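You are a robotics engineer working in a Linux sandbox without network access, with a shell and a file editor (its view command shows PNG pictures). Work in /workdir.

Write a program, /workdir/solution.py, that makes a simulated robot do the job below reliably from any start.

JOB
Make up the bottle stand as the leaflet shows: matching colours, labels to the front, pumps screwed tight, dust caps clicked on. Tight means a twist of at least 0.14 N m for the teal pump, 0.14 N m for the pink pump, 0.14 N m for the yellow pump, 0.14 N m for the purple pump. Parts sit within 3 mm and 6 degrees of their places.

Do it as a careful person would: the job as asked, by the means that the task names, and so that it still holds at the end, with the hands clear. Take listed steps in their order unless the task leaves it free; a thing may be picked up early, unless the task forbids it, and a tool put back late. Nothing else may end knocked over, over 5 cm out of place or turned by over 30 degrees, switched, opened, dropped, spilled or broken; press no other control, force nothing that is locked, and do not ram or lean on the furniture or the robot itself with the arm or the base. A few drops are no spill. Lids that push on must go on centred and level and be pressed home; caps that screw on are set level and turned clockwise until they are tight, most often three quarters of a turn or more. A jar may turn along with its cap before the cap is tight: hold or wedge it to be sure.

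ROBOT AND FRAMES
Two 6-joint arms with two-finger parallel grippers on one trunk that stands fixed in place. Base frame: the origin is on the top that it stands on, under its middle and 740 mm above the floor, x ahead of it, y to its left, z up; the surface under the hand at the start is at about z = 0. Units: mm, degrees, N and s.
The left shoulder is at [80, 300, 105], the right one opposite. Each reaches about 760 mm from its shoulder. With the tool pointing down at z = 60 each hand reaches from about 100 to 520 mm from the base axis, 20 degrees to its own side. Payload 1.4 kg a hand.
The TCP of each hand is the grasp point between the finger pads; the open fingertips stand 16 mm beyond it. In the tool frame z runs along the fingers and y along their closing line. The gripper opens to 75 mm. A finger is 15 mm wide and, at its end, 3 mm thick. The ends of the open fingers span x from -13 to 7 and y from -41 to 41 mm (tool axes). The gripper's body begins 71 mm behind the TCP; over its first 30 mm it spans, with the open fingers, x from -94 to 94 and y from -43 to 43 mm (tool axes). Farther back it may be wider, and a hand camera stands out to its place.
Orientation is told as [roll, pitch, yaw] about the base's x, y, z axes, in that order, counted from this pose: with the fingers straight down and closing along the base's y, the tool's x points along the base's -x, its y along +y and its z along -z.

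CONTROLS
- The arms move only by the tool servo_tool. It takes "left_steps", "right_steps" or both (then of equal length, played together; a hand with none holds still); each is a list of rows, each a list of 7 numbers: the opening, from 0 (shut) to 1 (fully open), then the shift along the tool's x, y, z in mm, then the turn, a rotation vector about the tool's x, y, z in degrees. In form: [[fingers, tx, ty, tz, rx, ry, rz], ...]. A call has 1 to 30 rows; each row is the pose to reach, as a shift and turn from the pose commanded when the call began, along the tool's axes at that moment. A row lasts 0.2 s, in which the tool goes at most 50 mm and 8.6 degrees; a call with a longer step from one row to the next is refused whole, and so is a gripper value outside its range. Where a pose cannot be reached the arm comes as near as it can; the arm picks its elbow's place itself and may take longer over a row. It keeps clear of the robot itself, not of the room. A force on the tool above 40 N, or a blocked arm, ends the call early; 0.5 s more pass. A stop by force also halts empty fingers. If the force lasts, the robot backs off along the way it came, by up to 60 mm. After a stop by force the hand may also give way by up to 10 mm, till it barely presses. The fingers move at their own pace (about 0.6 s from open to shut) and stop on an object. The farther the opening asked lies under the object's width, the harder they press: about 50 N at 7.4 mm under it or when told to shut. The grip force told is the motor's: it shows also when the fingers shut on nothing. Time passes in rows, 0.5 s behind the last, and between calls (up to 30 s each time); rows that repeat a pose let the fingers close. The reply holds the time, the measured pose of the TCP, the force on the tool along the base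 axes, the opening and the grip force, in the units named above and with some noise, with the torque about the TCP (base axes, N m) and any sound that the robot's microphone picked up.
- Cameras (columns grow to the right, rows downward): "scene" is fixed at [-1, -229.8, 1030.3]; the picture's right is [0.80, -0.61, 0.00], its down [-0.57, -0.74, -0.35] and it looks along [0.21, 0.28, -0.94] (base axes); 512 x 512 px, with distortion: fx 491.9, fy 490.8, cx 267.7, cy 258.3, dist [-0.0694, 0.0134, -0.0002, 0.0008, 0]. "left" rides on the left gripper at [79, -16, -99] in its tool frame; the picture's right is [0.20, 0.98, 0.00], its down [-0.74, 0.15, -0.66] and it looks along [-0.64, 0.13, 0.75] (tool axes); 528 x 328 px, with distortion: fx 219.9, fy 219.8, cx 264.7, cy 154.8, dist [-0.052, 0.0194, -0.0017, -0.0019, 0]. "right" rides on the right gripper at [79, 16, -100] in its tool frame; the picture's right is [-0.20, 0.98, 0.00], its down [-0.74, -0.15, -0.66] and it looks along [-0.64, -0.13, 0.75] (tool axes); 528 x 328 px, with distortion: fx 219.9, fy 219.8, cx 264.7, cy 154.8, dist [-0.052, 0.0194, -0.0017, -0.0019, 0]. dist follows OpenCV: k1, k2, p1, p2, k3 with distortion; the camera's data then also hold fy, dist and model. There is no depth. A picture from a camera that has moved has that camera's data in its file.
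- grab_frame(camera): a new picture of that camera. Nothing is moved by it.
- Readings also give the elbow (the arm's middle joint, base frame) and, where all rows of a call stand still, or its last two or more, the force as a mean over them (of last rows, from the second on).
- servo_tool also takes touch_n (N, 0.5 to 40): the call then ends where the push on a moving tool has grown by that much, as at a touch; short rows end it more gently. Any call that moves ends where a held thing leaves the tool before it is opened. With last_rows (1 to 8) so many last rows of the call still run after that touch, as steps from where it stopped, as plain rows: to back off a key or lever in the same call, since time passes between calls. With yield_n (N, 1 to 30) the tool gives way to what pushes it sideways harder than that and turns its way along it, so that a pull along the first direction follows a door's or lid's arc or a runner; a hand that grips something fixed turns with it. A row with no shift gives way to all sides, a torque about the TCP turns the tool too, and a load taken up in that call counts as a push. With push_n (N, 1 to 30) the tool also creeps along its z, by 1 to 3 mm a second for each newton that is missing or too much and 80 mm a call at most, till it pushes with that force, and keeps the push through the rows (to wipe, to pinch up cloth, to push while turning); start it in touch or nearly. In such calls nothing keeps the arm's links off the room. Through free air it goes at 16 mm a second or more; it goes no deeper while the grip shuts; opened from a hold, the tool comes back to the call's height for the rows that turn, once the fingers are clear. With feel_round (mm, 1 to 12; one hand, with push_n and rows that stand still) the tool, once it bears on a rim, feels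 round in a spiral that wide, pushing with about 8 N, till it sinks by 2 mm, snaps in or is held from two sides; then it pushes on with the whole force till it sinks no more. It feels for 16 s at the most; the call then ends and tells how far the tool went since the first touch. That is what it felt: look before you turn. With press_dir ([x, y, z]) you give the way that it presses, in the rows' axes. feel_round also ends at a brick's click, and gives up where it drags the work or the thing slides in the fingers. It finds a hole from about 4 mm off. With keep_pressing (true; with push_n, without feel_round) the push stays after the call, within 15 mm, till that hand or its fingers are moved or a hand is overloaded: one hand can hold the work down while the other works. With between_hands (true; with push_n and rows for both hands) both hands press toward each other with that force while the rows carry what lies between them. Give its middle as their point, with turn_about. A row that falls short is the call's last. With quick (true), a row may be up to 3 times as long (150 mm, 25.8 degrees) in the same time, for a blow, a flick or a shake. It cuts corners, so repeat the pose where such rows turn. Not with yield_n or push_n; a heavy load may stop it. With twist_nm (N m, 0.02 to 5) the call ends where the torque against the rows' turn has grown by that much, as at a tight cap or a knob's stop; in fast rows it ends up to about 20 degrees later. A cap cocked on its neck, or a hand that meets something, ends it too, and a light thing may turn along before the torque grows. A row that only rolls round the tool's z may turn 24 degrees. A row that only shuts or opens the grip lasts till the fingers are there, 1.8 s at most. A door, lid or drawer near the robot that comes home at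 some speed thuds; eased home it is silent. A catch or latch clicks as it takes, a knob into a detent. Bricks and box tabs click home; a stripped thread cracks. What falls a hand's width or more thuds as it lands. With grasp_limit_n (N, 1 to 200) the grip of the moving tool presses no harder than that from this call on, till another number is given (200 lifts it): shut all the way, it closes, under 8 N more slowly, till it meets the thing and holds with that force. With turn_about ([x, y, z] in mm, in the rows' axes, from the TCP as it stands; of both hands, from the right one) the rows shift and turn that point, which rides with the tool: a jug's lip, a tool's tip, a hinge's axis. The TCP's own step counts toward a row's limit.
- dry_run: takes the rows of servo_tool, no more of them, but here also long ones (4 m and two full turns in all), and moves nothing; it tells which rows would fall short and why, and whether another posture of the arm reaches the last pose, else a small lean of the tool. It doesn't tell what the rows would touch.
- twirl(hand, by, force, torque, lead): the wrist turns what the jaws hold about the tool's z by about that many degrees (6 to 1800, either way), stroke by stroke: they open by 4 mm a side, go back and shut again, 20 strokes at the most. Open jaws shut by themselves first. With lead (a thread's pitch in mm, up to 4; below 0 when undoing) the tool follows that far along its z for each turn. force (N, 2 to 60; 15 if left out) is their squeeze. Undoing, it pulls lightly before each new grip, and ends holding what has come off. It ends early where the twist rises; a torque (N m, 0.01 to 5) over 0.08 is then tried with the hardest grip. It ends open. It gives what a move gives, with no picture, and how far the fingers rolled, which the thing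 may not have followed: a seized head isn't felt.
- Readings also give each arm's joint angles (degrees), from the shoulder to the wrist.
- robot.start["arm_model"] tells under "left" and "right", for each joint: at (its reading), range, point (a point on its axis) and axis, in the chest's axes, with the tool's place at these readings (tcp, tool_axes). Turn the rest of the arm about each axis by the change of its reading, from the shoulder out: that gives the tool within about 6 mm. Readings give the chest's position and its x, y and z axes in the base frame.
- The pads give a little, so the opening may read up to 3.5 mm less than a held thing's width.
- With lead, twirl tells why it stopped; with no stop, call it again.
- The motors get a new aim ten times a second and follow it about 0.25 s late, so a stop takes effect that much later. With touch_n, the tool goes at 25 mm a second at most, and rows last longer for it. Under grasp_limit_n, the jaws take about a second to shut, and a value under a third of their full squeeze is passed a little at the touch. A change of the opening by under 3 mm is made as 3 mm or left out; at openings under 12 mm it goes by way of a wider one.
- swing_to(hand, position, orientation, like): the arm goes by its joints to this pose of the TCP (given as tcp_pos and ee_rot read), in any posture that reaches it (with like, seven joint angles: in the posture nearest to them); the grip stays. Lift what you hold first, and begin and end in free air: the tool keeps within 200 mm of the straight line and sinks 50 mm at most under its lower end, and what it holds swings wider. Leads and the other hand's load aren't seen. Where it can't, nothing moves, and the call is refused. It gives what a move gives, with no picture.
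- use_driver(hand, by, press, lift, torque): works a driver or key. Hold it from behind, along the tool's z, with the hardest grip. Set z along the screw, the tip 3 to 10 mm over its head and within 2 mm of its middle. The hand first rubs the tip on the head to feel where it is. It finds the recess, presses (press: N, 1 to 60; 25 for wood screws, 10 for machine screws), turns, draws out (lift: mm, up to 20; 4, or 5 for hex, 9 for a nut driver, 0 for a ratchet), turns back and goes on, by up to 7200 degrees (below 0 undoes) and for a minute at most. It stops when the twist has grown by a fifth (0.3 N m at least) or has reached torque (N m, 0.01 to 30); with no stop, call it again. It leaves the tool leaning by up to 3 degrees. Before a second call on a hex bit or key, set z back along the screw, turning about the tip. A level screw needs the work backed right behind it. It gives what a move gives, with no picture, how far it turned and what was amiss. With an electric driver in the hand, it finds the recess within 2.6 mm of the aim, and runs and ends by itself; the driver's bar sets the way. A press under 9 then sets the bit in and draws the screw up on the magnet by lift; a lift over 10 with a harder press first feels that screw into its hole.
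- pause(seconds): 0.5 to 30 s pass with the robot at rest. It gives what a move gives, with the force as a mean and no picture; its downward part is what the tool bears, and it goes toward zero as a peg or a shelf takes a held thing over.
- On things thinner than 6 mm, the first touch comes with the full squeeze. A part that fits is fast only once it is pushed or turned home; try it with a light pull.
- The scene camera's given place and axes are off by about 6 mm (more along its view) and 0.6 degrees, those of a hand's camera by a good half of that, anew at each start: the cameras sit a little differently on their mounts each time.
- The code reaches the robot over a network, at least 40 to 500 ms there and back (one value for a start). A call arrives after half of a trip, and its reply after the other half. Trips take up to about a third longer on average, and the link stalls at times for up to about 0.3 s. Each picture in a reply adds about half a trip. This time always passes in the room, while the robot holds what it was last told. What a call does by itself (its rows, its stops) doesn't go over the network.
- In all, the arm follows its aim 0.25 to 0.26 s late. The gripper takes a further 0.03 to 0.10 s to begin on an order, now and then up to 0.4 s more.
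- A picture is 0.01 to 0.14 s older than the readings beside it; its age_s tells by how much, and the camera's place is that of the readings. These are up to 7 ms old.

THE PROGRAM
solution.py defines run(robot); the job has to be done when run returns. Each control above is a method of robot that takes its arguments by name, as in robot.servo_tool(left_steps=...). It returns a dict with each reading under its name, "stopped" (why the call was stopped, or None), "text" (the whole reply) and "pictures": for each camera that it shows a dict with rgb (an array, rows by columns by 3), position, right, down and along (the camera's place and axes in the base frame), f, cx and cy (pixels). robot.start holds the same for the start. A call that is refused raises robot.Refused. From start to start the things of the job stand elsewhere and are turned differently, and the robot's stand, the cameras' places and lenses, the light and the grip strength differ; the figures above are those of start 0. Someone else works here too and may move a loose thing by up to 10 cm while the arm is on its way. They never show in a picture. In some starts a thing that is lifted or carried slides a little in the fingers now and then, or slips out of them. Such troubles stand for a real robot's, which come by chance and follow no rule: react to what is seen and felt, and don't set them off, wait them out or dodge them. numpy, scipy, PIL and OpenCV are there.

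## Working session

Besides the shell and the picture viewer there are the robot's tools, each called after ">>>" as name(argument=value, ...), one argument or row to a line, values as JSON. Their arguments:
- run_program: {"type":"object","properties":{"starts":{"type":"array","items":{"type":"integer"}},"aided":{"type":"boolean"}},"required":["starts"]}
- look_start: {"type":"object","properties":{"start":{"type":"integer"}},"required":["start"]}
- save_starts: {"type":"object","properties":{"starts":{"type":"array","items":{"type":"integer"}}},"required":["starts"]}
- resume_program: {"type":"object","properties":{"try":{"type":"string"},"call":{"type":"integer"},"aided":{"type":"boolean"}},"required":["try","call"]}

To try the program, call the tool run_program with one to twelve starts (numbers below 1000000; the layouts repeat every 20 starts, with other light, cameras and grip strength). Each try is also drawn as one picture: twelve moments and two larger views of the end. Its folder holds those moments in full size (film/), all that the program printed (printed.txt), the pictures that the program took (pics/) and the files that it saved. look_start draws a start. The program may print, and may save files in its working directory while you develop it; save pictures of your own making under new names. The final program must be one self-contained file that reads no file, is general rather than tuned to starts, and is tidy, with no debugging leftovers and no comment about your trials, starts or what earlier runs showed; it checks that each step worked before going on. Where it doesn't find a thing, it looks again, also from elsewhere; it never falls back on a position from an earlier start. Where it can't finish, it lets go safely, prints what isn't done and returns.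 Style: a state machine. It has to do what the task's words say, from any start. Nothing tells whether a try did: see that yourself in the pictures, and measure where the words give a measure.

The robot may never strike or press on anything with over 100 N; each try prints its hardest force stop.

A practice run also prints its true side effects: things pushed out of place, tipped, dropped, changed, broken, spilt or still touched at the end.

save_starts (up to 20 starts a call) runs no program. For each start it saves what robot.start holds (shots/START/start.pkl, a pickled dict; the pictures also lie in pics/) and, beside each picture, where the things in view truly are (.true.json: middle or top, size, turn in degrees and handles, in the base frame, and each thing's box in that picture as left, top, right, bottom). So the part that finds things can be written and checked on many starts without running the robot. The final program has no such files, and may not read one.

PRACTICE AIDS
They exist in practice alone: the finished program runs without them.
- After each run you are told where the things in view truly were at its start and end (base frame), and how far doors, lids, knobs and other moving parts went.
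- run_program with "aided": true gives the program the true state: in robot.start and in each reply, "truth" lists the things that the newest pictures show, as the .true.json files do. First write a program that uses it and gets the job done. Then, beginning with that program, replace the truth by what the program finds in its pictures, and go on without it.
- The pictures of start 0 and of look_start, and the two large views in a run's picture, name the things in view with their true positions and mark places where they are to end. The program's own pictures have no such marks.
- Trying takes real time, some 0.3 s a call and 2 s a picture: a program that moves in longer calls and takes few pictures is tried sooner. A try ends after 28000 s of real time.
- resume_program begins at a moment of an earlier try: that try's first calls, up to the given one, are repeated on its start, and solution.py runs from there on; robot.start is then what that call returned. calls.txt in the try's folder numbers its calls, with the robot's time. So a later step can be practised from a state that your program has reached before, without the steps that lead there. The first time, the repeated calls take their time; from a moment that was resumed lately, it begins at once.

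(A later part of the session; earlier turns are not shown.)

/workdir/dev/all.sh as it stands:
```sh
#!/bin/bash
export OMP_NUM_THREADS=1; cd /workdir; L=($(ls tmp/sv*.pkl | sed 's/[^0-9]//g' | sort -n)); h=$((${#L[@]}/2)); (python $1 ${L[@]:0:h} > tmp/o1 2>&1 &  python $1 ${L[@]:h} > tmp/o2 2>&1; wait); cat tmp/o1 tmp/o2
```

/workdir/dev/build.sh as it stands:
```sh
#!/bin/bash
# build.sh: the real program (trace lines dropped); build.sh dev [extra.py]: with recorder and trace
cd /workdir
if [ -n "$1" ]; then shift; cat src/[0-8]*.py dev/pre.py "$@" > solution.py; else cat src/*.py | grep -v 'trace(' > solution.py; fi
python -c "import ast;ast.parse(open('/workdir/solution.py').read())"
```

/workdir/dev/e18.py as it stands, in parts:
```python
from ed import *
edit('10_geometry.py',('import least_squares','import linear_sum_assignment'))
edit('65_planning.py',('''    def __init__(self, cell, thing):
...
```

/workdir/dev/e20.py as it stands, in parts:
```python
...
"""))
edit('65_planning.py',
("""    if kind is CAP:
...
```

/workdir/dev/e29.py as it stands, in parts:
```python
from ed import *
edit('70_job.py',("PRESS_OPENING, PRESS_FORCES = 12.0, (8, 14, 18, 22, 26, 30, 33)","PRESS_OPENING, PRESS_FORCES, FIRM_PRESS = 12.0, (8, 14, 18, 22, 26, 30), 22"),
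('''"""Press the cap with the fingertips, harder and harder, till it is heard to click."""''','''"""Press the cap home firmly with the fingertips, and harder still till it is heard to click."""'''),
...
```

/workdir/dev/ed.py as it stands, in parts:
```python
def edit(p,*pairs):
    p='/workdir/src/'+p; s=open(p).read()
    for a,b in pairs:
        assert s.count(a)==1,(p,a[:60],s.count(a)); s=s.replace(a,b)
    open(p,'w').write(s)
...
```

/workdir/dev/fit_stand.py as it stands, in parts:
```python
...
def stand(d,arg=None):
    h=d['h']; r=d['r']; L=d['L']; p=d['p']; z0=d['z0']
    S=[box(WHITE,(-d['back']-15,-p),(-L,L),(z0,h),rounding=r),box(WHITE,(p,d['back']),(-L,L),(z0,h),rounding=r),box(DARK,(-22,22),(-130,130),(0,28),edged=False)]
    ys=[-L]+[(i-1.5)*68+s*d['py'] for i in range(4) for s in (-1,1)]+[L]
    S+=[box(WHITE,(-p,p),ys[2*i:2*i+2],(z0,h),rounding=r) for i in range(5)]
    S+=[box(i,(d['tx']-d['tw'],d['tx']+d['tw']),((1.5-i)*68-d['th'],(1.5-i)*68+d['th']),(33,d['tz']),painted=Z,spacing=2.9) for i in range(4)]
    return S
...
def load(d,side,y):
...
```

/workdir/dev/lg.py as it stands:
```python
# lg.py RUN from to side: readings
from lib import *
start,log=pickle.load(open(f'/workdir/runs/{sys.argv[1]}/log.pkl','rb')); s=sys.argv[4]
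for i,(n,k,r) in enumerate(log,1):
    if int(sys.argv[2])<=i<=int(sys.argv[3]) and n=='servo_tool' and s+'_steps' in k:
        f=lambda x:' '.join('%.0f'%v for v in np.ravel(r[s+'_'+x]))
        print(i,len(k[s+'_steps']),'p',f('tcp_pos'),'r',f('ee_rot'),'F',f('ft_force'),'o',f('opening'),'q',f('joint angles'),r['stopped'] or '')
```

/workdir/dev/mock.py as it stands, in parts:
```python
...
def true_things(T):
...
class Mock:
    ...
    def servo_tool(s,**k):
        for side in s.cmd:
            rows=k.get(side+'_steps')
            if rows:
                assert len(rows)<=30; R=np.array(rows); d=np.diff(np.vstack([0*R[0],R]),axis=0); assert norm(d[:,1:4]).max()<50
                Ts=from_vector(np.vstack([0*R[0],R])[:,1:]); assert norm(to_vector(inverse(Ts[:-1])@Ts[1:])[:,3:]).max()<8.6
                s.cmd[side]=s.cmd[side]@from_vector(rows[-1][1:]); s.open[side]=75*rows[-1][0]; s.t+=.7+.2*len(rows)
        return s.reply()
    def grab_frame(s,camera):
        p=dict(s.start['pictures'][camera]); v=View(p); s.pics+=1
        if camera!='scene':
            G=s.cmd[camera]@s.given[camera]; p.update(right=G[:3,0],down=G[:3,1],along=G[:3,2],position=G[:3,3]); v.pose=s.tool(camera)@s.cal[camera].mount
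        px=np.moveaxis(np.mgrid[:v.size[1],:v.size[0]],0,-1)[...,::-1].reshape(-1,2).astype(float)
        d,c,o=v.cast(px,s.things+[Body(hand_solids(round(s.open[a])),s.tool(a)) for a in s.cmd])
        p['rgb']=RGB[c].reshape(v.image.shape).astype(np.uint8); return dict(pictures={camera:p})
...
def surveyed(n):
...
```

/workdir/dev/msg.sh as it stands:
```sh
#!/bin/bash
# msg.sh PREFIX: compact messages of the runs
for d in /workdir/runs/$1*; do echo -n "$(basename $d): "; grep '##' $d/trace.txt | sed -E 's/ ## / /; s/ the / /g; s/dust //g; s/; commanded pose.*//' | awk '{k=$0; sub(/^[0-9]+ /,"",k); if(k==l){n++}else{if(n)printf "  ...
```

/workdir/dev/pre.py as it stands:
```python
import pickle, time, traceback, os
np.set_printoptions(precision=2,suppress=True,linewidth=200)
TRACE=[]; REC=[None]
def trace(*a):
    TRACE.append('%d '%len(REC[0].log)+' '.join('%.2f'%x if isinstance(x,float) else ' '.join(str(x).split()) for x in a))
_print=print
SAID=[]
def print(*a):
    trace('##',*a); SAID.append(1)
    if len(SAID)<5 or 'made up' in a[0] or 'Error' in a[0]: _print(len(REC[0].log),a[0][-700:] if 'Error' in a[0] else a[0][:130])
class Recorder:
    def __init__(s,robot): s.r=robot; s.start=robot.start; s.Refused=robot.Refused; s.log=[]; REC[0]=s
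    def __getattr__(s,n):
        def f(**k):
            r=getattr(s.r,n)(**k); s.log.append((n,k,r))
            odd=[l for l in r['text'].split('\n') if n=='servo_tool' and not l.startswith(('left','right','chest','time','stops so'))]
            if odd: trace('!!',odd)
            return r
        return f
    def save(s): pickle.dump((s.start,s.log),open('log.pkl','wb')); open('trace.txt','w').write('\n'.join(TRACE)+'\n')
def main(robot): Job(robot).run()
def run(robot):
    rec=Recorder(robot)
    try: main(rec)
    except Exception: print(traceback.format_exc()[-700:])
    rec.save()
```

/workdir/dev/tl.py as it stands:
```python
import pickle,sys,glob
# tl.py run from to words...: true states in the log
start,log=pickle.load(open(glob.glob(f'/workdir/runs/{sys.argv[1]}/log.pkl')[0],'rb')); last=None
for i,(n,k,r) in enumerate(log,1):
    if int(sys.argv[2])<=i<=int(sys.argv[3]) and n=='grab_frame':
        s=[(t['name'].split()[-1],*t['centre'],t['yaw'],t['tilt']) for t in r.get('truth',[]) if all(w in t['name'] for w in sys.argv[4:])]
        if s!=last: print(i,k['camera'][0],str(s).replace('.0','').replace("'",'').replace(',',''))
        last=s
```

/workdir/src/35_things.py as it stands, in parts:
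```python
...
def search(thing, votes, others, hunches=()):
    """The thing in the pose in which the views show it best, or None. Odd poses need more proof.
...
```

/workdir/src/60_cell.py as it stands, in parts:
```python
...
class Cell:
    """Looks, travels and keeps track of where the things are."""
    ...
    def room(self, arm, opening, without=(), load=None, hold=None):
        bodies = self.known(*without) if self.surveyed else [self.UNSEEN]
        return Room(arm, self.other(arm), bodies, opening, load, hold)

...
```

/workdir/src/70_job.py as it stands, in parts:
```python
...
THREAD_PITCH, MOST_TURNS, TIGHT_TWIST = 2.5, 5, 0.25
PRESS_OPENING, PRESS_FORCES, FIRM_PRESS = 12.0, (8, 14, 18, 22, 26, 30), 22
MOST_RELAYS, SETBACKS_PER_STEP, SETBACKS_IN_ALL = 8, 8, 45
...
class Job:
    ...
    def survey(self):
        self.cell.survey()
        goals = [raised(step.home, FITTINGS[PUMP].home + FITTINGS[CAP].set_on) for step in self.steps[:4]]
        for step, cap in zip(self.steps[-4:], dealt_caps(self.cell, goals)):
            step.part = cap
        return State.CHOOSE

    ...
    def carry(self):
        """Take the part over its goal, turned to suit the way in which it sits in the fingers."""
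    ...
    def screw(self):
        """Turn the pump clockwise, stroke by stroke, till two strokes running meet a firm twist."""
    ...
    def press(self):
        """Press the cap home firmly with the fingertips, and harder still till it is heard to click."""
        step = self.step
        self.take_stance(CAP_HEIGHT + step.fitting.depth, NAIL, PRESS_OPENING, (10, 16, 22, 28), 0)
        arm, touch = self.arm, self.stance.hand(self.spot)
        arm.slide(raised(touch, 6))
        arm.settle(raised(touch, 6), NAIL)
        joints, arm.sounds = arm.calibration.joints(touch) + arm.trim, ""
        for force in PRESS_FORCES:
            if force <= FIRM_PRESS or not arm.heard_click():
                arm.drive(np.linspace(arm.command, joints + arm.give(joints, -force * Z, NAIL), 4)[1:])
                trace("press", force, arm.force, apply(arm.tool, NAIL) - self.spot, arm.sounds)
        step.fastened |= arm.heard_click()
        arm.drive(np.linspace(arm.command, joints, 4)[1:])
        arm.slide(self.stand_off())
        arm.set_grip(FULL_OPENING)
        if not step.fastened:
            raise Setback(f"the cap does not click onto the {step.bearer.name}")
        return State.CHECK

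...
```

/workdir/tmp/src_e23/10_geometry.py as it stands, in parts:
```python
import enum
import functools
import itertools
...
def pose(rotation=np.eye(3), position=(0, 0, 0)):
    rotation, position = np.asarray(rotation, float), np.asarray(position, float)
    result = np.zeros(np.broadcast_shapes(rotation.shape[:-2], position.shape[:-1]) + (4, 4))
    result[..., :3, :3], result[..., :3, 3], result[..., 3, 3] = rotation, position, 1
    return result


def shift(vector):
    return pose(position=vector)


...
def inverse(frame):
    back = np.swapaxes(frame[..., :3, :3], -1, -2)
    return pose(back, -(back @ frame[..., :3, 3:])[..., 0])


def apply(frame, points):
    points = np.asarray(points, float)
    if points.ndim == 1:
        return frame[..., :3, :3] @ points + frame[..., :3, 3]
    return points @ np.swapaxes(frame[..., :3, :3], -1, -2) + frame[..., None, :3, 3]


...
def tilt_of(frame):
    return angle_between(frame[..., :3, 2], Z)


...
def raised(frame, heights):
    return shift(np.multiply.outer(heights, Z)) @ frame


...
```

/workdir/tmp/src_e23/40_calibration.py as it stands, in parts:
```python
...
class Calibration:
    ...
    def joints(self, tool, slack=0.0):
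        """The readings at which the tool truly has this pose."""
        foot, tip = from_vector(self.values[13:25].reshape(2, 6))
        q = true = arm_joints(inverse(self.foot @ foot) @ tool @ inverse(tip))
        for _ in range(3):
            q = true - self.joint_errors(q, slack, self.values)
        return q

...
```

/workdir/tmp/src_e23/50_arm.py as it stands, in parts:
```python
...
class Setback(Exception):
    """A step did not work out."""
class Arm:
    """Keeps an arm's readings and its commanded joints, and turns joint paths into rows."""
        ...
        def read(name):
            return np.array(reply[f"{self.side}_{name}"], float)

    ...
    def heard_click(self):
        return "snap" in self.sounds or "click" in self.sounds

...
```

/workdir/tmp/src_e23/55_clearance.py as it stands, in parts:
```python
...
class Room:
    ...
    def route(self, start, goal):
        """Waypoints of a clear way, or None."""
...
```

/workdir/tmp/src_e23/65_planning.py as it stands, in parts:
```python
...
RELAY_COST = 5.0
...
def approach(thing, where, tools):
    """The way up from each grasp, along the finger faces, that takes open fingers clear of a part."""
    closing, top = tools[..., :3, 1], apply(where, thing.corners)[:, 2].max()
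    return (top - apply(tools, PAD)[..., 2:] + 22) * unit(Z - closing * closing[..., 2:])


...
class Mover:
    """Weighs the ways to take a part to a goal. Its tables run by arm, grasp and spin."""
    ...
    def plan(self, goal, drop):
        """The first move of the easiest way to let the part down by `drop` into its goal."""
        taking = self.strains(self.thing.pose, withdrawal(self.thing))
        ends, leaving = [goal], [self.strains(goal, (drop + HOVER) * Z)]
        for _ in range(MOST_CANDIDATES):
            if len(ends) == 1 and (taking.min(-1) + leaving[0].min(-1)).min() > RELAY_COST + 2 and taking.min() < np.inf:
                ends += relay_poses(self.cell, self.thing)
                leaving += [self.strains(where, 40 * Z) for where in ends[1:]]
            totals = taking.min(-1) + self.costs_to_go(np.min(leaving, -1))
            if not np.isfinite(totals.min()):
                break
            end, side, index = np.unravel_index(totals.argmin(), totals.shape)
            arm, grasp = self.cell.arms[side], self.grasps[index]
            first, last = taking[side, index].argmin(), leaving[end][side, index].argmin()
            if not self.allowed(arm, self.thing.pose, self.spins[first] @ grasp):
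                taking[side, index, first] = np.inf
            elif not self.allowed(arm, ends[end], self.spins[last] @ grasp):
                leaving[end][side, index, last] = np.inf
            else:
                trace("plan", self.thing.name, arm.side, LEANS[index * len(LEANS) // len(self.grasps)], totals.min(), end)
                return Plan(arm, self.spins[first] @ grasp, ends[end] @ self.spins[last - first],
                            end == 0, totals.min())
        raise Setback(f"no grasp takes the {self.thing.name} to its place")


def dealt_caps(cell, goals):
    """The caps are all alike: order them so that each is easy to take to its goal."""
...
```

```bash
cd /workdir; grep -E '^8[0-4][0-9] ' runs/027_start110/trace.txt | grep -v ' stand ' | cut -c1-100; python dev/tl.py 027_start110 815 850 cap | sed -E 's/\(cap 32[01] [-0-9]+ 118 [-0-9]+ 0\)//g'; python dev/lg.py 027_start110 830 845 left;  python dev/lg.py 027_start110 830 845 right; python dev/tl.py 027_start94 798 840 cap | sed -E 's/\(cap 32[01] [-0-9]+ 118 [-0-9]+ 0\)//g'; grep -E '^8[01][0-9] ' runs/027_start94/trace.txt | grep -v ' stand ' | cut -c1-100; export OMP_NUM_THREADS=1; (python dev/rc.py 027_start110 & python dev/rc.py 027_start94; wait)
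```

```text
803 press 8 [-1.9 0.2 7.5] [-0.81 -0.02 0.11] 
804 press 14 [-0.1 0.6 14.3] [-1.31 -0.81 -0.71] 
805 !! ['heard: snap']
805 press 18 [-1.2 2.4 15.3] [-1.5 -0.29 -1.9 ] snap
806 press 22 [-0.1 0. 20.4] [-1.48 -0.4 -2.3 ] snap
810 seat dust cap 0.81 [ 0.52 0.09 0.3 -0.03 -0.04 0. ] [0. 0. 0. 0.]
814 plan dust cap left 45.00 4.48 0
815 strayed [-2.22 0. 3.05 -1.53 -0.31 -0.27] [-75.63 38.32 74.48 21.85 -6.39 -5.59]
817 confirm dust cap 0.82 [ 0.12 1.05 0.51 -0. 0. -2.04] [0. 0. 0. 0.]
824 load [ 0. -0.38 0.61 -0. -0. -0. ] 29 47 27.20 0.42
824 carry 2.48 2.48
827 load [ 0. -0.45 0.3 -0. 0. -0. ] 36 46 27.20 0.50
827 aim [ 0.6 -0.1 0.5 0. 0. -0. ] 36 47
829 load [ 0. -0.03 -0.06 -0. 0. 0. ] 36 46 27.20 0.53
829 aim [ 0.33 0.04 0.35 0. 0. -0. ] 36 50
835 catch 27 0.00 0.00 0.00 -0.32 -1.17 17.24 [ 0.9 -0.7 0.7]
837 load [ 0. 0.42 -0.16 0. 0. 0. ] 38 47 27.20 0.45
837 aim [ 0.2 0.4 0.19 -0. 0. -0. ] 22 43
843 catch 5 0.00 0.00 0.00 7.83 0.83 9.04 [-2.1 -0.1 3.9]
844 wobbled 9.17 [-2.7 0.7 3.1]
846 load [ 0. 0.07 0.11 -0. 0. 0. ] 39 47 27.20 0.30
846 aim [-0.21 -0.24 0.06 0. -0. 0. ] 22 37
849 catch 5 -1.40 0.00 0.00 6.10 1.14 9.23 [-2.1 1.4 5. ]
817 l [(cap 179 -267 17 -90 0)   ]
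824 l [(cap 178 -266 52 -90 1)   ]
827 l [(cap 313 195 155 -32 1)   ]
829 l [(cap 314 196 146 -32 1)   ]
837 l [(cap 321 200 132 -32 0)   ]
846 l [(cap 322 200 130 -32 1)   ]
830 11 p 311 201 154 r -2 -47 -26 F -1 0 -0 o 27 q 17 -33 0 131 36 81 -6 
831 11 p 309 206 150 r -2 -44 -26 F 1 0 0 o 27 q 16 -32 0 130 38 80 -8 
832 11 p 313 206 154 r -3 -45 -26 F -0 0 1 o 27 q 16 -31 0 129 38 80 -8 
833 11 p 315 205 158 r -2 -45 -26 F 1 0 1 o 27 q 15 -31 0 128 38 80 -8 
834 11 p 314 204 158 r -2 -45 -26 F -1 0 -1 o 27 q 16 -31 0 128 38 80 -8 
835 5 p 315 205 144 r -2 -45 -26 F 1 -1 1 o 27 q 16 -31 0 131 36 80 -8 
836 1 p 315 205 140 r -2 -45 -26 F 1 0 1 o 27 q 16 -31 0 132 35 80 -8 
838 11 p 316 204 136 r -2 -45 -27 F -0 -1 -0 o 27 q 16 -31 0 134 33 80 -8 
839 11 p 314 205 136 r -2 -45 -27 F -1 -1 0 o 27 q 16 -31 0 134 34 80 -8 
840 11 p 315 205 135 r -2 -45 -26 F -1 -0 -0 o 27 q 16 -31 0 134 33 80 -8 
841 11 p 314 204 136 r -3 -45 -27 F -1 -0 -2 o 27 q 16 -32 0 134 34 80 -8 
842 11 p 316 205 135 r -2 -45 -27 F -1 0 -1 o 27 q 16 -31 0 134 33 80 -8 
843 5 p 322 203 136 r -2 -48 -27 F -2 -0 4 o 27 q 16 -32 0 135 30 80 -8 
844 11 p 322 203 136 r -1 -48 -27 F -3 1 3 o 27 q 16 -32 0 135 29 80 -8 
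845 4 p 314 206 138 r -2 -46 -27 F 0 1 -1 o 27 q 16 -32 0 133 34 80 -8 
798 r [(cap 138 -266 17 -77 0)   ]
804 r [(cap 139 -267 57 -77 0)   ]
807 r [(cap 319 64 165 99 1)   ]
809 r [(cap 319 66 152 99 1)   ]
814 r [(cap 318 68 128 99 1)   ]
822 r [(cap 319 67 128 100 2)   ]
831 r [(cap 320 68 127 99 2)   ]
838 r [(cap 318 67 126 99 2)   ]
804 load [ 0. -0.21 1.2 -0. 0. -0. ] 21 46 27.00 0.30
804 carry 1.97 1.97
807 load [ 0. 0.75 4.13 -0. 0. 0. ] 38 46 27.00 0.28
807 aim [0. 0. 0. 0. 0. 0.] 0 0
809 load [ 0. 0.29 0.27 -0. 0. -0. ] 30 46 27.00 0.36
809 aim [0. 0. 0. 0. 0. 0.] 0 0
812 catch 27 0.00 0.00 0.00 -0.24 -1.31 18.24 [0. 0.7 0.6]
814 load [ 0. 0.25 0.52 -0. 0. -0. ] 34 46 27.00 0.07
814 aim [0. 0. 0. 0. 0. 0.] 0 0
819 catch 5 0.00 0.00 0.00 -2.11 -0.24 4.25 [1. 4.4 4.9]
```

```bash
cd /workdir; cat dev/t15.py; python - <<'E'
import sys; sys.path.insert(0,'dev')
from mock import *
R=[]
for f in sorted(glob.glob('/workdir/tmp/sv*.pkl')):
    d=pickle.load(open(f,'rb')); S=[t for t in true_things(d['truth']) if t.kind.name=='stand'][0]; W=S.pose@inverse(d['stand'])
    R.append(np.r_[[apply(W,k['foot'][:3,3]+k['values'][13:16])-k['foot'][:3,3] for k in d['cal']]].ravel().tolist()+[*d['cal'][1]['foot'][:2,3]]+list(d['cal'][1]['values'][:6]))
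R=np.array(R); print(R.mean(0)); print(R.std(0)); print(R.min(0)); print(R.max(0))
E
cat runs/02[1267]_*/trace.txt | grep ' plan ' | awk '$7>3.5{print $3,$4,$5,$6,int($7),($8>0?"relay":"")}' | sort | uniq -c | sort -k6,6nr | head -40 | column -c 200
```

```text
from mock import *
Arm.allows=lambda s,t:True; Cell.park=lambda s,a:None
for n in map(int,sys.argv[1:]):
    if n>19: continue
    c,views,true=surveyed(n); f=f'/workdir/tmp/found{n}.pkl'
    for t,p in zip(c.things,pickle.load(open(f,'rb'))): t.pose=p; t.lost=False
    out=[]; c.caps=dealt_caps(c,[c.stand.pose@shift([0,(1.5-k)*68,101.8]) for k in range(4)])
    for things,z,z1,drop in ((c.bottles,11,11,23),(c.pumps,89,81.5,70),(c.caps,101.8,100.7,27)):
        todo=[(k,t,0) for k,t in enumerate(things)]
        for k,t,off in todo:
            G=c.stand.pose@shift([0,(1.5-k)*68,0]); s=''
            for _ in range(4):
                try: p=Mover(c,t).plan(raised(G,z),drop)
                except Setback: p=None
                if not off and (p is None or p.cost>3): todo.append((k,t,1)); s='~'; break
                if p is None: s+='NONE'; break
                a=p.arm; T=t.pose@p.grasp; q=a.calibration.joints(shift(approach(t,t.pose,T))@T)
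                if c.room(a,t.kind.width+16).route(a.home,q) is None: s+='NOWAY'
                if p.cost>3: s+='%d%s%.0f:%.0f(%.0f)'%(k,p.arm.side[0],180-tilt_of(p.grasp),p.cost,c.room(a,t.kind.width+16,[t]).clearance(a.calibration.joints(T)))
                t.pose=p.goal
                if p.final: break
                s+='>'
            if s!='~': t.pose=raised(G,z1)
            out.append(s)
        out.append('|')
    print(n,*[o for o in out if o],flush=True)
[   4.97    1.38    0.38    2.89   -0.47    0.71   60.   -300.     -0.1     0.52   -1.42    0.88   -0.01    0.71]
[11.14  2.82  2.16  8.88  2.82  2.07  0.    0.    0.45  0.37  0.55  2.02  1.41  2.34]
[ -25.11   -3.75   -2.79  -13.15   -6.01   -3.13   60.   -300.     -1.69   -0.28   -2.42   -2.9    -2.74   -3.46]
[  19.38    8.21    6.18   18.39    4.95    6.19   60.   -300.      0.62    1.06   -0.07    5.21    2.84    5.28]bash: column: command not found
```

```bash
cd /workdir; cat > dev/t50.py <<'E'
# planning for all layouts with the arms' feet shifted to the ends of their range
from mock import *
Arm.allows=lambda s,t:True; Cell.park=lambda s,a:None
for n in map(int,sys.argv[1:]):
  if n>19: continue
  for dx in (24,-26):
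    c,views,true=surveyed(n); rng=np.random.default_rng(n+dx+99)
    d=pickle.load(open(f'/workdir/tmp/sv{n}.pkl','rb')); S=[t for t in true_things(d['truth']) if t.kind.name=='stand'][0]; W=S.pose@inverse(c.stand.pose); c.stand.pose=S.pose
    for t,p in zip(c.things,pickle.load(open(f'/workdir/tmp/found{n}.pkl','rb'))): t.pose=W@p; t.lost=False
    for a in c.arms: a.calibration.values[13:19]=[dx,0,0,0,0,0]; a.calibration.values[3:6]=rng.normal(0,[2.2,1.5,2.4])
    out=[]; c.caps=dealt_caps(c,[c.stand.pose@shift([0,(1.5-k)*68,101.8]) for k in range(4)])
    for things,z,z1,drop in ((c.bottles,11,11,23),(c.pumps,89,81.5,70),(c.caps,101.8,100.7,27)):
        todo=[(k,t,0) for k,t in enumerate(things)]
        for k,t,off in todo:
            G=c.stand.pose@shift([0,(1.5-k)*68,0]); s=''; at=t.pose[:2,3].round()
            for _ in range(4):
                try: p=Mover(c,t).plan(raised(G,z),drop)
                except Setback: p=None
                if not off and (p is None or p.cost>3): todo.append((k,t,1)); s='~'; break
                if p is None: s+='NONE'+str(at); break
                a=p.arm; T=t.pose@p.grasp; q=a.calibration.joints(shift(approach(t,t.pose,T))@T)
                if c.room(a,t.kind.width+16).route(a.home,q) is None: s+='NOWAY'
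                if p.cost>4.5+5*(not p.final): s+='%d%s%.0f:%.0f'%(k,p.arm.side[0],180-tilt_of(p.grasp),p.cost)
                t.pose=p.goal
                if p.final: break
                s+='>'
            if s!='~': t.pose=raised(G,z1); out.append(s)
        out.append('|')
    print(n,dx,*[o for o in out if o],flush=True)
E
time dev/all.sh dev/t50.py | grep -v '^[0-9]* -*[0-9]* [|> ]*$'
```

```text
1 24 | | 1r30:5 |
3 -26 3l45:5 | | |
6 24 | | 2r23:5 3r23:6 |
10 24 2l0:6 | | |
12 24 | | 3r30:7 |
14 24 | | 3r23:7 |
15 24 | | 2r23:5 |
real	7m53.115s
user	11m11.019s
sys	0m18.368s
```

```bash
cd /workdir; dev/build.sh; cp solution.py tmp/real_v2.py; dev/build.sh dev dev/drop.py
```

```text
(no output)
```

>>> run_program(
  starts=[100,101,103,104,105,107],
  aided=true,
)

```text
start 100: the program ran to its end; ended at 2110 s after 1032 calls; force stops 0; side effects: refill lotion pump on the floor; picture: runs/028_start100/film.png
truly, at the start (base frame, mm): teal refill bottle middle [330.0, 377.0, 43.0], turned -25.0 degrees; pink refill bottle middle [256.0, 238.0, 43.0], turned -88.0 degrees; yellow refill bottle middle [190.0, 383.0, 43.0], turned -96.0 degrees; purple refill bottle middle [363.0, 287.0, 43.0], turned 54.0 degrees; teal pump middle [334.0, -226.0, 69.0], turned -90.0 degrees; dust cap middle [250.0, -300.0, 17.0], turned -90.0 degrees; pink pump middle [224.0, -226.0, 69.0], turned -90.0 degrees; dust cap middle [170.0, -368.0, 17.0], turned 100.0 degrees; yellow pump middle [389.0, -226.0, 69.0], turned -90.0 degrees; dust cap middle [430.0, -325.0, 17.0], turned -112.0 degrees; purple pump middle [279.0, -226.0, 69.0], turned -90.0 degrees; pump holder middle [306.0, -226.0, 38.0], turned 0.0 degrees; bottle stand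 middle [312.0, 50.0, 17.0], turned -90.0 degrees; bottle stand leaflet middle [607.0, -12.0, 133.0], turned -97.0 degrees
truly, at the end (base frame, mm): teal refill bottle middle [320.0, 152.0, 55.0], turned -90.0 degrees; pink refill bottle middle [320.0, 84.0, 55.0], turned -90.0 degrees; yellow refill bottle middle [320.0, 16.0, 55.0], turned -90.0 degrees; purple refill bottle middle [321.0, -52.0, 55.0], turned -90.0 degrees; teal pump middle [334.0, -226.0, 69.0], turned -90.0 degrees; dust cap middle [250.0, -300.0, 17.0], turned -90.0 degrees; dust cap middle [320.0, 16.0, 118.0], turned -142.0 degrees; yellow pump middle [320.0, 16.0, 75.0], turned -59.0 degrees; dust cap middle [430.0, -325.0, 17.0], turned -111.0 degrees; purple pump middle [279.0, -226.0, 69.0], turned -90.0 degrees; dust cap middle [269.0, -408.0, 17.0], turned -108.0 degrees; pump holder middle [306.0, -226.0, 38.0], turned 0.0 degrees; bottle stand middle [312.0, 50.0, 17.0], turned -90.0 degrees
208 carry: the left arm was stopped (DROP purple bottle)
267 carry: the right arm was stopped (DROP pink pump)
347 locate: the pink pump is nowhere to be seen
519 locate: the pink pump is nowhere to be seen

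start 101: the program ran to its end; ended at 1051 s after 500 calls; force stops 0; side effects: none; picture: runs/028_start101/film.png
truly, at the start (base frame, mm): teal refill bottle middle [451.0, 334.0, 43.0], turned -96.0 degrees; pink refill bottle middle [179.0, 245.0, 43.0], turned -105.0 degrees; yellow refill bottle middle [205.0, 371.0, 43.0], turned -115.0 degrees; purple refill bottle middle [376.0, 357.0, 43.0], turned -100.0 degrees; teal pump middle [260.0, -171.0, 69.0], turned -92.0 degrees; dust cap middle [247.0, -253.0, 17.0], turned 157.0 degrees; pink pump middle [150.0, -167.0, 69.0], turned -92.0 degrees; yellow pump middle [315.0, -173.0, 69.0], turned -92.0 degrees; dust cap middle [415.0, -246.0, 17.0], turned -106.0 degrees; purple pump middle [205.0, -169.0, 69.0], turned -92.0 degrees; pump holder middle [233.0, -170.0, 38.0], turned -2.0 degrees; bottle stand middle [312.0, 100.0, 17.0], turned -90.0 degrees; bottle stand leaflet middle [626.0, 104.0, 133.0], turned -90.0 degrees
truly, at the end (base frame, mm): teal refill bottle middle [321.0, 202.0, 55.0], turned -90.0 degrees; pink refill bottle middle [320.0, 134.0, 55.0], turned -90.0 degrees; yellow refill bottle middle [320.0, 66.0, 55.0], turned -90.0 degrees; purple refill bottle middle [320.0, -2.0, 55.0], turned -90.0 degrees; teal pump middle [336.0, -146.0, 21.0], turned -132.0 degrees; dust cap middle [320.0, 66.0, 118.0], turned 175.0 degrees; pink pump middle [150.0, -167.0, 69.0], turned -92.0 degrees; dust cap middle [171.0, -340.0, 17.0], turned -80.0 degrees; yellow pump middle [320.0, 66.0, 75.0], turned -49.0 degrees; dust cap middle [415.0, -246.0, 17.0], turned -106.0 degrees; purple pump middle [205.0, -169.0, 69.0], turned -92.0 degrees; dust cap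 middle [266.0, -336.0, 17.0], turned -72.0 degrees; pump holder middle [233.0, -170.0, 38.0], turned -2.0 degrees; bottle stand middle [313.0, 100.0, 17.0], turned -90.0 degrees
181 carry: the left arm was stopped (DROP yellow bottle)
380 carry: the left arm was stopped (DROP teal pump)
401 reach: no grasp takes the teal pump to its place
403 reach: no grasp takes the teal pump to its place

start 103: the program ran to its end; ended at 961 s after 514 calls; force stops 0; side effects: none; picture: runs/028_start103/film.png
truly, at the start (base frame, mm): teal refill bottle middle [447.0, 287.0, 43.0], turned -54.0 degrees; pink refill bottle middle [265.0, 160.0, 43.0], turned -134.0 degrees; yellow refill bottle middle [120.0, 137.0, 43.0], turned -91.0 degrees; purple refill bottle middle [402.0, 168.0, 43.0], turned -134.0 degrees; teal pump middle [301.0, -253.0, 69.0], turned -90.0 degrees; dust cap middle [124.0, -404.0, 17.0], turned -56.0 degrees; pink pump middle [191.0, -252.0, 69.0], turned -90.0 degrees; dust cap middle [284.0, -446.0, 17.0], turned 2.0 degrees; yellow pump middle [356.0, -253.0, 69.0], turned -90.0 degrees; dust cap middle [440.0, -405.0, 17.0], turned -98.0 degrees; purple pump middle [246.0, -252.0, 69.0], turned -90.0 degrees; dust cap middle [209.0, -447.0, 17.0], turned -98.0 degrees; pump holder middle [273.0, -253.0, 38.0], turned 0.0 degrees; bottle stand leaflet middle [550.0, -86.0, 133.0], turned -89.0 degrees; bottle stand middle [313.0, -50.0, 17.0], turned -90.0 degrees
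truly, at the end (base frame, mm): teal refill bottle middle [320.0, 51.0, 55.0], turned -90.0 degrees; pink refill bottle middle [320.0, -16.0, 55.0], turned -90.0 degrees; yellow refill bottle middle [320.0, -84.0, 55.0], turned -89.0 degrees; purple refill bottle middle [320.0, -152.0, 55.0], turned -92.0 degrees; teal pump middle [436.0, -13.0, 32.0], turned -42.0 degrees; dust cap middle [320.0, -152.0, 119.0], turned -71.0 degrees; pink pump middle [191.0, -252.0, 69.0], turned -90.0 degrees; dust cap middle [284.0, -446.0, 17.0], turned 2.0 degrees; yellow pump middle [356.0, -253.0, 69.0], turned -90.0 degrees; dust cap middle [440.0, -405.0, 17.0], turned -98.0 degrees; purple pump middle [320.0, -152.0, 75.0], turned -82.0 degrees; dust cap middle [209.0, -447.0, 17.0], turned -98.0 degrees; pump holder middle [273.0, -253.0, 38.0], turned 0.0 degrees; bottle stand middle [312.0, -50.0, 17.0], turned -90.0 degrees
229 carry: the left arm was stopped (DROP purple bottle)
311 carry: the right arm was stopped (DROP teal pump)
330 reach: no grasp takes the teal pump to its place
421 reach: no grasp takes the teal pump to its place

start 104: the program ran to its end; ended at 1213 s after 616 calls; force stops 0; side effects: none; picture: runs/028_start104/film.png
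truly, at the start (base frame, mm): teal refill bottle middle [363.0, 204.0, 43.0], turned -38.0 degrees; pink refill bottle middle [138.0, 111.0, 43.0], turned -84.0 degrees; yellow refill bottle middle [214.0, 81.0, 43.0], turned 100.0 degrees; purple refill bottle middle [258.0, 163.0, 43.0], turned -89.0 degrees; teal pump middle [367.0, -368.0, 69.0], turned -88.0 degrees; dust cap middle [163.0, -437.0, 17.0], turned -97.0 degrees; pink pump middle [258.0, -372.0, 69.0], turned -88.0 degrees; dust cap middle [223.0, -490.0, 17.0], turned 133.0 degrees; yellow pump middle [422.0, -366.0, 69.0], turned -88.0 degrees; dust cap middle [403.0, -469.0, 17.0], turned -90.0 degrees; purple pump middle [312.0, -370.0, 69.0], turned -88.0 degrees; dust cap middle [323.0, -476.0, 17.0], turned -122.0 degrees; pump holder middle [340.0, -369.0, 38.0], turned 2.0 degrees; bottle stand leaflet middle [522.0, -35.0, 133.0], turned -86.0 degrees; bottle stand middle [312.0, -100.0, 17.0], turned -90.0 degrees
truly, at the end (base frame, mm): teal refill bottle middle [320.0, 2.0, 55.0], turned -90.0 degrees; pink refill bottle middle [320.0, -66.0, 55.0], turned -91.0 degrees; yellow refill bottle middle [320.0, -134.0, 55.0], turned -90.0 degrees; purple refill bottle middle [393.0, -25.0, 20.0], turned -7.0 degrees; teal pump middle [367.0, -368.0, 69.0], turned -88.0 degrees; dust cap middle [163.0, -437.0, 17.0], turned -97.0 degrees; pink pump middle [320.0, -66.0, 75.0], turned -45.0 degrees; dust cap middle [223.0, -490.0, 17.0], turned 133.0 degrees; yellow pump middle [385.0, -128.0, 19.0], turned -108.0 degrees; dust cap middle [320.0, -66.0, 118.0], turned 161.0 degrees; purple pump middle [312.0, -370.0, 69.0], turned -88.0 degrees; dust cap middle [323.0, -476.0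, 17.0], turned -122.0 degrees; pump holder middle [340.0, -369.0, 38.0], turned 2.0 degrees; bottle stand middle [313.0, -100.0, 17.0], turned -90.0 degrees
224 carry: the right arm was stopped (DROP purple bottle)
274 reach: no grasp takes the purple bottle to its place
276 reach: no grasp takes the purple bottle to its place
278 reach: no grasp takes the purple bottle to its place

start 105: the program ran to its end; ended at 1584 s after 670 calls; force stops 0; side effects: none; picture: runs/028_start105/film.png
truly, at the start (base frame, mm): teal refill bottle middle [473.0, 283.0, 43.0], turned -60.0 degrees; pink refill bottle middle [215.0, 223.0, 43.0], turned -140.0 degrees; yellow refill bottle middle [302.0, 238.0, 43.0], turned -105.0 degrees; purple refill bottle middle [443.0, 112.0, 43.0], turned -121.0 degrees; teal pump middle [301.0, -210.0, 69.0], turned -91.0 degrees; dust cap middle [238.0, -324.0, 17.0], turned -35.0 degrees; pink pump middle [192.0, -208.0, 69.0], turned -91.0 degrees; dust cap middle [189.0, -421.0, 17.0], turned -88.0 degrees; yellow pump middle [356.0, -211.0, 69.0], turned -91.0 degrees; dust cap middle [385.0, -342.0, 17.0], turned -112.0 degrees; purple pump middle [247.0, -209.0, 69.0], turned -91.0 degrees; dust cap middle [301.0, -401.0, 17.0], turned -100.0 degrees; pump holder middle [274.0, -210.0, 38.0], turned -1.0 degrees; bottle stand middle [312.0, 0.0, 17.0], turned -90.0 degrees; bottle stand leaflet middle [594.0, 6.0, 133.0], turned -91.0 degrees
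truly, at the end (base frame, mm): teal refill bottle middle [320.0, 102.0, 55.0], turned -92.0 degrees; pink refill bottle middle [320.0, 34.0, 55.0], turned -91.0 degrees; yellow refill bottle middle [320.0, -34.0, 55.0], turned -92.0 degrees; purple refill bottle middle [320.0, -102.0, 55.0], turned -91.0 degrees; teal pump middle [320.0, 102.0, 75.0], turned -17.0 degrees; dust cap middle [238.0, -324.0, 17.0], turned -35.0 degrees; pink pump middle [192.0, -208.0, 69.0], turned -91.0 degrees; dust cap middle [374.0, -157.0, 18.0], turned 25.0 degrees; yellow pump middle [320.0, -34.0, 75.0], turned -62.0 degrees; dust cap middle [354.0, 14.0, 51.0], turned -49.0 degrees; purple pump middle [247.0, -209.0, 69.0], turned -91.0 degrees; dust cap middle [301.0, -401.0, 17.0], turned -100.0 degrees; pump holder middle [274.0, -210.0, 38.0], turned -1.0 degrees; bottle stand middle [312.0, 0.0, 17.0], turned -90.0 degrees
210 carry: the left arm was stopped (DROP purple bottle)
412 carry: the right arm was stopped (DROP yellow pump)
538 carry: the right arm was stopped (DROP dust cap)
556 reach: no grasp takes the dust cap to its place

start 107: the program ran to its end; ended at 1242 s after 692 calls; force stops 0; side effects: none; picture: runs/028_start107/film.png
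truly, at the start (base frame, mm): teal refill bottle middle [388.0, 529.0, 43.0], turned -90.0 degrees; pink refill bottle middle [142.0, 409.0, 43.0], turned -139.0 degrees; yellow refill bottle middle [253.0, 460.0, 43.0], turned -52.0 degrees; purple refill bottle middle [386.0, 406.0, 43.0], turned -117.0 degrees; teal pump middle [361.0, -28.0, 69.0], turned -101.0 degrees; dust cap middle [157.0, -179.0, 17.0], turned 88.0 degrees; pink pump middle [253.0, -7.0, 69.0], turned -101.0 degrees; dust cap middle [226.0, -237.0, 17.0], turned 41.0 degrees; yellow pump middle [415.0, -38.0, 69.0], turned -101.0 degrees; dust cap middle [395.0, -197.0, 17.0], turned -74.0 degrees; purple pump middle [307.0, -18.0, 69.0], turned -101.0 degrees; dust cap middle [312.0, -255.0, 17.0], turned -111.0 degrees; bottle stand middle [312.0, 200.0, 17.0], turned -90.0 degrees; bottle stand leaflet middle [612.0, 167.0, 133.0], turned -97.0 degrees; pump holder middle [334.0, -23.0, 38.0], turned -11.0 degrees
truly, at the end (base frame, mm): teal refill bottle middle [320.0, 302.0, 55.0], turned -90.0 degrees; pink refill bottle middle [320.0, 233.0, 55.0], turned -90.0 degrees; yellow refill bottle middle [320.0, 166.0, 55.0], turned -90.0 degrees; purple refill bottle middle [320.0, 98.0, 55.0], turned -90.0 degrees; teal pump middle [320.0, 302.0, 75.0], turned -57.0 degrees; dust cap middle [157.0, -179.0, 17.0], turned 88.0 degrees; pink pump middle [132.0, 291.0, 19.0], turned -164.0 degrees; dust cap middle [320.0, 302.0, 118.0], turned -144.0 degrees; yellow pump middle [415.0, -38.0, 69.0], turned -101.0 degrees; dust cap middle [395.0, -197.0, 17.0], turned -74.0 degrees; purple pump middle [307.0, -18.0, 69.0], turned -101.0 degrees; dust cap middle [312.0, -255.0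, 17.0], turned -111.0 degrees; bottle stand middle [313.0, 200.0, 17.0], turned -90.0 degrees; pump holder middle [334.0, -23.0, 38.0], turned -11.0 degrees
155 carry: the left arm was stopped (DROP yellow bottle)
398 carry: the left arm was stopped (DROP pink pump)
461 pick: the fingers miss the pink pump
475 reach: the pink pump does not stand as planned for
```

```bash
cd /workdir; dev/msg.sh 028 520; grep -E 'plan dust| press | stance |seat dust|catch (5|27)|heard| down ' runs/028_start103/trace.txt | tail -18 | cut -c1-120
```

```text
028_start100:  | 208 carry: left arm was stopped (DROP purple bottle) | 267 carry: right arm was stopped (DROP pink pump) | 347 locate: pink pump is nowhere to be seen x7 | 936 carry: right arm was stopped (DROP cap) | 1029 Not done: pink pump on pink bottle (the pink pump is nowhere to be seen). | 1029 Not done: cap on pink pump (what it goes on is not ready).
028_start101:  | 181 carry: left arm was stopped (DROP yellow bottle) | 380 carry: left arm was stopped (DROP teal pump) | 401 reach: no grasp takes teal pump to its place x7 | 429 carry: right arm was stopped (DROP cap) | 497 Not done: teal pump on teal bottle (no grasp takes teal pump to its place). | 497 Not done: cap on teal pump (what it goes on is not ready).
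028_start103:  | 229 carry: left arm was stopped (DROP purple bottle) | 311 carry: right arm was stopped (DROP teal pump) | 330 reach: no grasp takes teal pump to its place x7 | 445 carry: right arm was stopped (DROP cap) | 511 Not done: teal pump on teal bottle (no grasp takes teal pump to its place). | 511 Not done: cap on teal pump (what it goes on is not ready).
028_start104:  | 224 carry: right arm was stopped (DROP purple bottle) | 274 reach: no grasp takes purple bottle to its place x7 | 439 carry: right arm was stopped (DROP yellow pump) | 454 reach: no grasp takes yellow pump to its place x7 | 476 reach: cap is not where it was | 504 carry: right arm was stopped (DROP cap) | 613 Not done: purple bottle on stand (no grasp takes purple bottle to its place). | 613 Not done: yellow pump on yellow bottle (no grasp takes yellow pump to its place). | 613 Not done: cap on yellow pump (what
028_start105:  | 210 carry: left arm was stopped (DROP purple bottle) | 412 carry: right arm was stopped (DROP yellow pump) | 538 carry: right arm was stopped (DROP cap) | 556 reach: no grasp takes cap to its place | 573 carry: right arm was stopped (DROP cap) | 594 reach: no grasp takes cap to its place x13 | 666 Not done: cap on teal pump (no grasp takes cap to its place). | 666 Not done: cap on yellow pump (no grasp takes cap to its place).
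028_start107:  | 155 carry: left arm was stopped (DROP yellow bottle) | 398 carry: left arm was stopped (DROP pink pump) | 461 pick: fingers miss pink pump | 475 reach: pink pump does not stand as planned for | 486 pick: fingers miss pink pump | 500 reach: pink pump is not where it was | 520 reach: no grasp takes pink pump to its place x3 | 549 carry: left arm was stopped (DROP cap) | 569 locate: cap is not where it was x3 | 689 Not done: pink pump on pink bottle (no grasp takes pink pump to its place). | 689 Not done: cap on pi
358 down 1.40 [-0.4 0.7 5. ]
365 stance right 0 29
437 plan dust cap right -15.00 2.50 0
464 plan dust cap right 7.50 0.66 0
477 catch 27 0.00 0.00 0.00 -1.04 0.03 16.59 [-1.4 -0.1 -0.8]
481 catch 5 0.00 0.00 0.00 0.17 -0.06 0.53 [2.2 1.5 5. ]
482 down 0.54 [2.2 1.2 4.1]
484 !! ['heard: snap']
487 seat dust cap 0.87 [-0.34 -0.27 2.55 -0.06 0.03 -0. ] [0. 0. 0. 0.]
489 stance right 10 1
493 press 8 [0.8 0.4 8.5] [-0.8 0.08 1.06] 
494 press 14 [-0.2 -0.4 14.3] [-0.76 0.02 0.39] 
495 press 18 [ 0.8 0.3 18.3] [-0.82 0.11 -0.01] 
496 press 22 [-1.1 -0.1 21.5] [-1.01 -0.1 -0.17] 
497 press 26 [-0.8 -0.5 23.7] [-1.29 -0.24 -2.32] 
498 press 30 [-0.2 -0.8 25.8] [-1.85 -0.79 -5.31] 
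502 seat dust cap 0.86 [-0.46 0.25 2.76 -0.05 0.03 -0. ] [0. 0. 0. 0.]
510 seat dust cap 0.87 [-0.02 -0.15 2.01 -0.05 0.01 -0. ] [0. 0. 0. 0.]
```

```bash
cd /workdir; grep -n -E '^ *(48[4-9]|490)\b' runs/028_start103/calls.txt | cut -c1-140; cat > solution.py <<'E'
import numpy as np
from scipy.spatial.transform import Rotation
def run(robot):
    s=robot.start; print(s['right_tcp_pos'],s['right_opening'],s.get('heard'))
    R=Rotation.from_euler('xyz',s['right_ee_rot'],degrees=True).as_matrix()@np.diag([-1,1,-1]); up=R.T@[0,0,1]
    r=robot.servo_tool(right_steps=[[0,0,0,0,0,0,0]]*4,grasp_limit_n=15)
    r=robot.servo_tool(right_steps=[[0,*(k*3*up),0,0,0] for k in range(1,7)]); print(r['right_tcp_pos'],r['right_opening'],r.get('heard'))
    r=robot.grab_frame(camera='right'); print([(t['name'],t['centre']) for t in r['truth'] if abs(t['centre'][1]+152)<9])
E
```

```text
484:484 911.4 s servo_tool
485:485 912.3 s servo_tool
486:486 913.2 s servo_tool
487:487 914.9 s servo_tool
488:488 916.6 s servo_tool
489:489 918.0 s servo_tool
490:490 918.2 s grab_frame
```

>>> resume_program(
  try="028_start103",
  call=487,
  aided=true,
)

```text
start 103: the program ran to its end; ended at 920 s after 3 calls; force stops 0; side effects: refill shampoo cover is still touched; picture: runs/029_start103/film.png
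truly, at the start (base frame, mm): teal refill bottle middle [447.0, 287.0, 43.0], turned -54.0 degrees; pink refill bottle middle [265.0, 160.0, 43.0], turned -134.0 degrees; yellow refill bottle middle [120.0, 137.0, 43.0], turned -91.0 degrees; purple refill bottle middle [402.0, 168.0, 43.0], turned -134.0 degrees; teal pump middle [301.0, -253.0, 69.0], turned -90.0 degrees; dust cap middle [124.0, -404.0, 17.0], turned -56.0 degrees; pink pump middle [191.0, -252.0, 69.0], turned -90.0 degrees; dust cap middle [284.0, -446.0, 17.0], turned 2.0 degrees; yellow pump middle [356.0, -253.0, 69.0], turned -90.0 degrees; dust cap middle [440.0, -405.0, 17.0], turned -98.0 degrees; purple pump middle [246.0, -252.0, 69.0], turned -90.0 degrees; dust cap middle [209.0, -447.0, 17.0], turned -98.0 degrees; pump holder middle [273.0, -253.0, 38.0], turned 0.0 degrees; bottle stand leaflet middle [550.0, -86.0, 133.0], turned -89.0 degrees; bottle stand middle [313.0, -50.0, 17.0], turned -90.0 degrees
truly, at the end (base frame, mm): teal refill bottle middle [320.0, 51.0, 55.0], turned -90.0 degrees; pink refill bottle middle [320.0, -16.0, 55.0], turned -90.0 degrees; yellow refill bottle middle [320.0, -84.0, 55.0], turned -89.0 degrees; purple refill bottle middle [320.0, -152.0, 72.0], turned -92.0 degrees; teal pump middle [436.0, -13.0, 32.0], turned -42.0 degrees; dust cap middle [320.0, -152.0, 137.0], turned -71.0 degrees; pink pump middle [191.0, -252.0, 69.0], turned -90.0 degrees; dust cap middle [284.0, -446.0, 17.0], turned 2.0 degrees; yellow pump middle [356.0, -253.0, 69.0], turned -90.0 degrees; dust cap middle [440.0, -405.0, 17.0], turned -98.0 degrees; purple pump middle [320.0, -152.0, 92.0], turned -82.0 degrees; dust cap middle [209.0, -447.0,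 17.0], turned -98.0 degrees; pump holder middle [273.0, -253.0, 38.0], turned 0.0 degrees; bottle stand middle [312.0, -50.0, 17.0], turned -90.0 degrees; bottle stand leaflet middle [550.0, -86.0, 133.0], turned -89.0 degrees
[317.0, -148.4, 128.2] 42.7 snap
[316.9, -148.6, 145.2] 26.6 None
[('purple refill bottle', [320.0, -152.0, 72.0]), ('dust cap', [320.0, -152.0, 137.0]), ('purple pump', [320.0, -152.0, 92.0])]
```

```bash
cd /workdir; python - <<'E'
import glob,numpy as np
out=[];fin=[]
for f in sorted(glob.glob('runs/02[1-8]_*/trace.txt')):
    free=[];t=0;last=[]
    for l in open(f):
        w=l.split()
        if len(w)<3: continue
        if w[1]=='stroke': t=float(w[2]); last.append(0)
        if w[1]=='twist':
            last[-1]=float(w[2])
            if t<800: free.append(float(w[2]))
        if w[1]=='turned': fin.append((float(w[2]),last[-2],last[-1],np.median(free[-10:])))
    if free: out.append((np.median(free),max(free)))
out=np.array(out); fin=np.array(fin); print(len(out),np.percentile(out,[0,50,90,100],axis=0).T); print(len(fin),np.percentile(fin,[0,5,50,95,100],axis=0).T.round(2)); print(np.percentile(np.maximum(fin[:,1],fin[:,2])-fin[:,3],[0,2,10,50,100]))
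E
```

```text
52 [[0.045 0.06  0.06  0.07 ]
 [0.07  0.1   0.12  0.13 ]]
166 [[1.106e+03 1.106e+03 1.127e+03 1.148e+03 1.274e+03]
 [2.500e-01 2.500e-01 3.000e-01 5.000e-01 5.800e-01]
 [2.500e-01 2.600e-01 3.600e-01 5.100e-01 5.400e-01]
 [4.000e-02 4.000e-02 6.000e-02 7.000e-02 8.000e-02]]
[0.2    0.21   0.2425 0.3575 0.515 ]
```

```bash
cd /workdir/dev; cat > e30.py <<'E'
from ed import *
edit('70_job.py',("(8, 14, 18, 22, 26, 30), 22","(8, 14, 18, 22, 26, 30), 18"),
("force <= FIRM_PRESS or not arm.heard_click():","force <= FIRM_PRESS or not step.fastened:"),
("        step.fastened |= arm.heard_click()\n","                step.fastened |= arm.heard_click()\n"))
edit('10_geometry.py',("import enum\n",'''"""Make up the bottle stand: bottles into their pockets, pumps screwed on, dust caps clicked on.

The job is a state machine (class Job, at the end of the file):

    SURVEY -> CHOOSE -> LOCATE -> REACH -> PICK -> CARRY -> LOWER -> RELEASE
                 ^                                                      |
                 +---------------- CHECK <- (SCREW or PRESS) <----------+
    CHOOSE -> REVIEW -> FINISH        when no step is left that can be done
    any state -> RECOVER (-> LET_GO)  when a step does not work out

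The motors' readings miss the hand's true pose by millimetres and degrees, so both arms are
first calibrated by pictures of the stand. Every thing is found by laying the outline of its
shape on the hand cameras' pictures, and the same shapes serve to plan clear ways and grasps.
"""

import enum
'''))
edit('65_planning.py',("""            if len(ends) == 1 and (taking.min(-1) + leaving[0].min(-1)).min() > RELAY_COST + 2 and taking.min() < np.inf:
""","""            direct = (taking.min(-1) + leaving[0].min(-1)).min()
            if len(ends) == 1 and direct > RELAY_COST + 2 and taking.min() < np.inf:
"""))
E
python e30.py; cat > unused.py <<'E'
import ast,re,collections
s=open('/workdir/solution.py').read(); t=ast.parse(s); c=collections.Counter(re.findall(r'[A-Za-z_]\w*',re.sub(r'""".*?"""|#[^\n]*','',s,flags=re.S)))
names=set()
for n in ast.walk(t):
    if isinstance(n,(ast.FunctionDef,ast.ClassDef)): names.add(n.name)
    if isinstance(n,ast.Name) and isinstance(n.ctx,ast.Store): names.add(n.id)
    if isinstance(n,ast.Attribute) and isinstance(n.ctx,ast.Store): names.add(n.attr)
    if isinstance(n,ast.alias): names.add(n.asname or n.name)
print('once:',[n for n in names if c[n]<2])
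for f in ast.walk(t):
    if isinstance(f,ast.FunctionDef):
        st={n.id for n in ast.walk(f) if isinstance(n,ast.Name) and isinstance(n.ctx,ast.Store)}|{a.arg for a in f.args.args}; ld={n.id for n in ast.walk(f) if isinstance(n,ast.Name) and isinstance(n.ctx,ast.Load)}
        if st-ld-{'_'}: print(f.name,st-ld-{'_'})
L=s.split('\n'); print(len(L),'long',[(i+1,len(l)) for i,l in enumerate(L) if len(l)>115]); print([l for l in L if re.search(r'\b(start [0-9]|trial|debug|trace|open\(|earlier|layout)',l)])
E
cat > inject.py <<'E'
# dev only: a false "tight", and a bottle that can be put nowhere
def main(robot):
    job=Job(robot); survey,screw,carry=job.survey,job.screw,job.carry; n=[0]
    def short():
        r=survey(); job.steps=[job.steps[k] for k in (1,2,6,10)]; return r
    def false_screw():
        global TIGHT_TWIST
        n[0]+=1; TIGHT_TWIST=-1 if n[0]==1 else .25
        return screw()
    def bad_carry():
        if job.step is job.steps[0]: raise Setback('INJECTED')
        return carry()
    job.survey,job.screw,job.carry=short,false_screw,bad_carry; job.run()
E
cd ..; dev/build.sh; python dev/unused.py; dev/build.sh dev dev/inject.py
```

```text
once: ['Y', 'wrap']
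joint_errors {'self'}
length {'self'}
2285 long [(646, 120), (1230, 117), (1306, 119)]
['    trials = [((Thing(thing.solids, hunch, kind, thing.colour) for hunch in hunches), LOOSE, 0.0),', '        trials.append((votes.guesses(thing, kind.fallen, others, 6), spread, 0.08))', '            trials.append((votes.guesses(thing, tumbled(thing), others, 4, 30), FREE, 0.2))', '    for guesses, spread, handicap in trials:']
```

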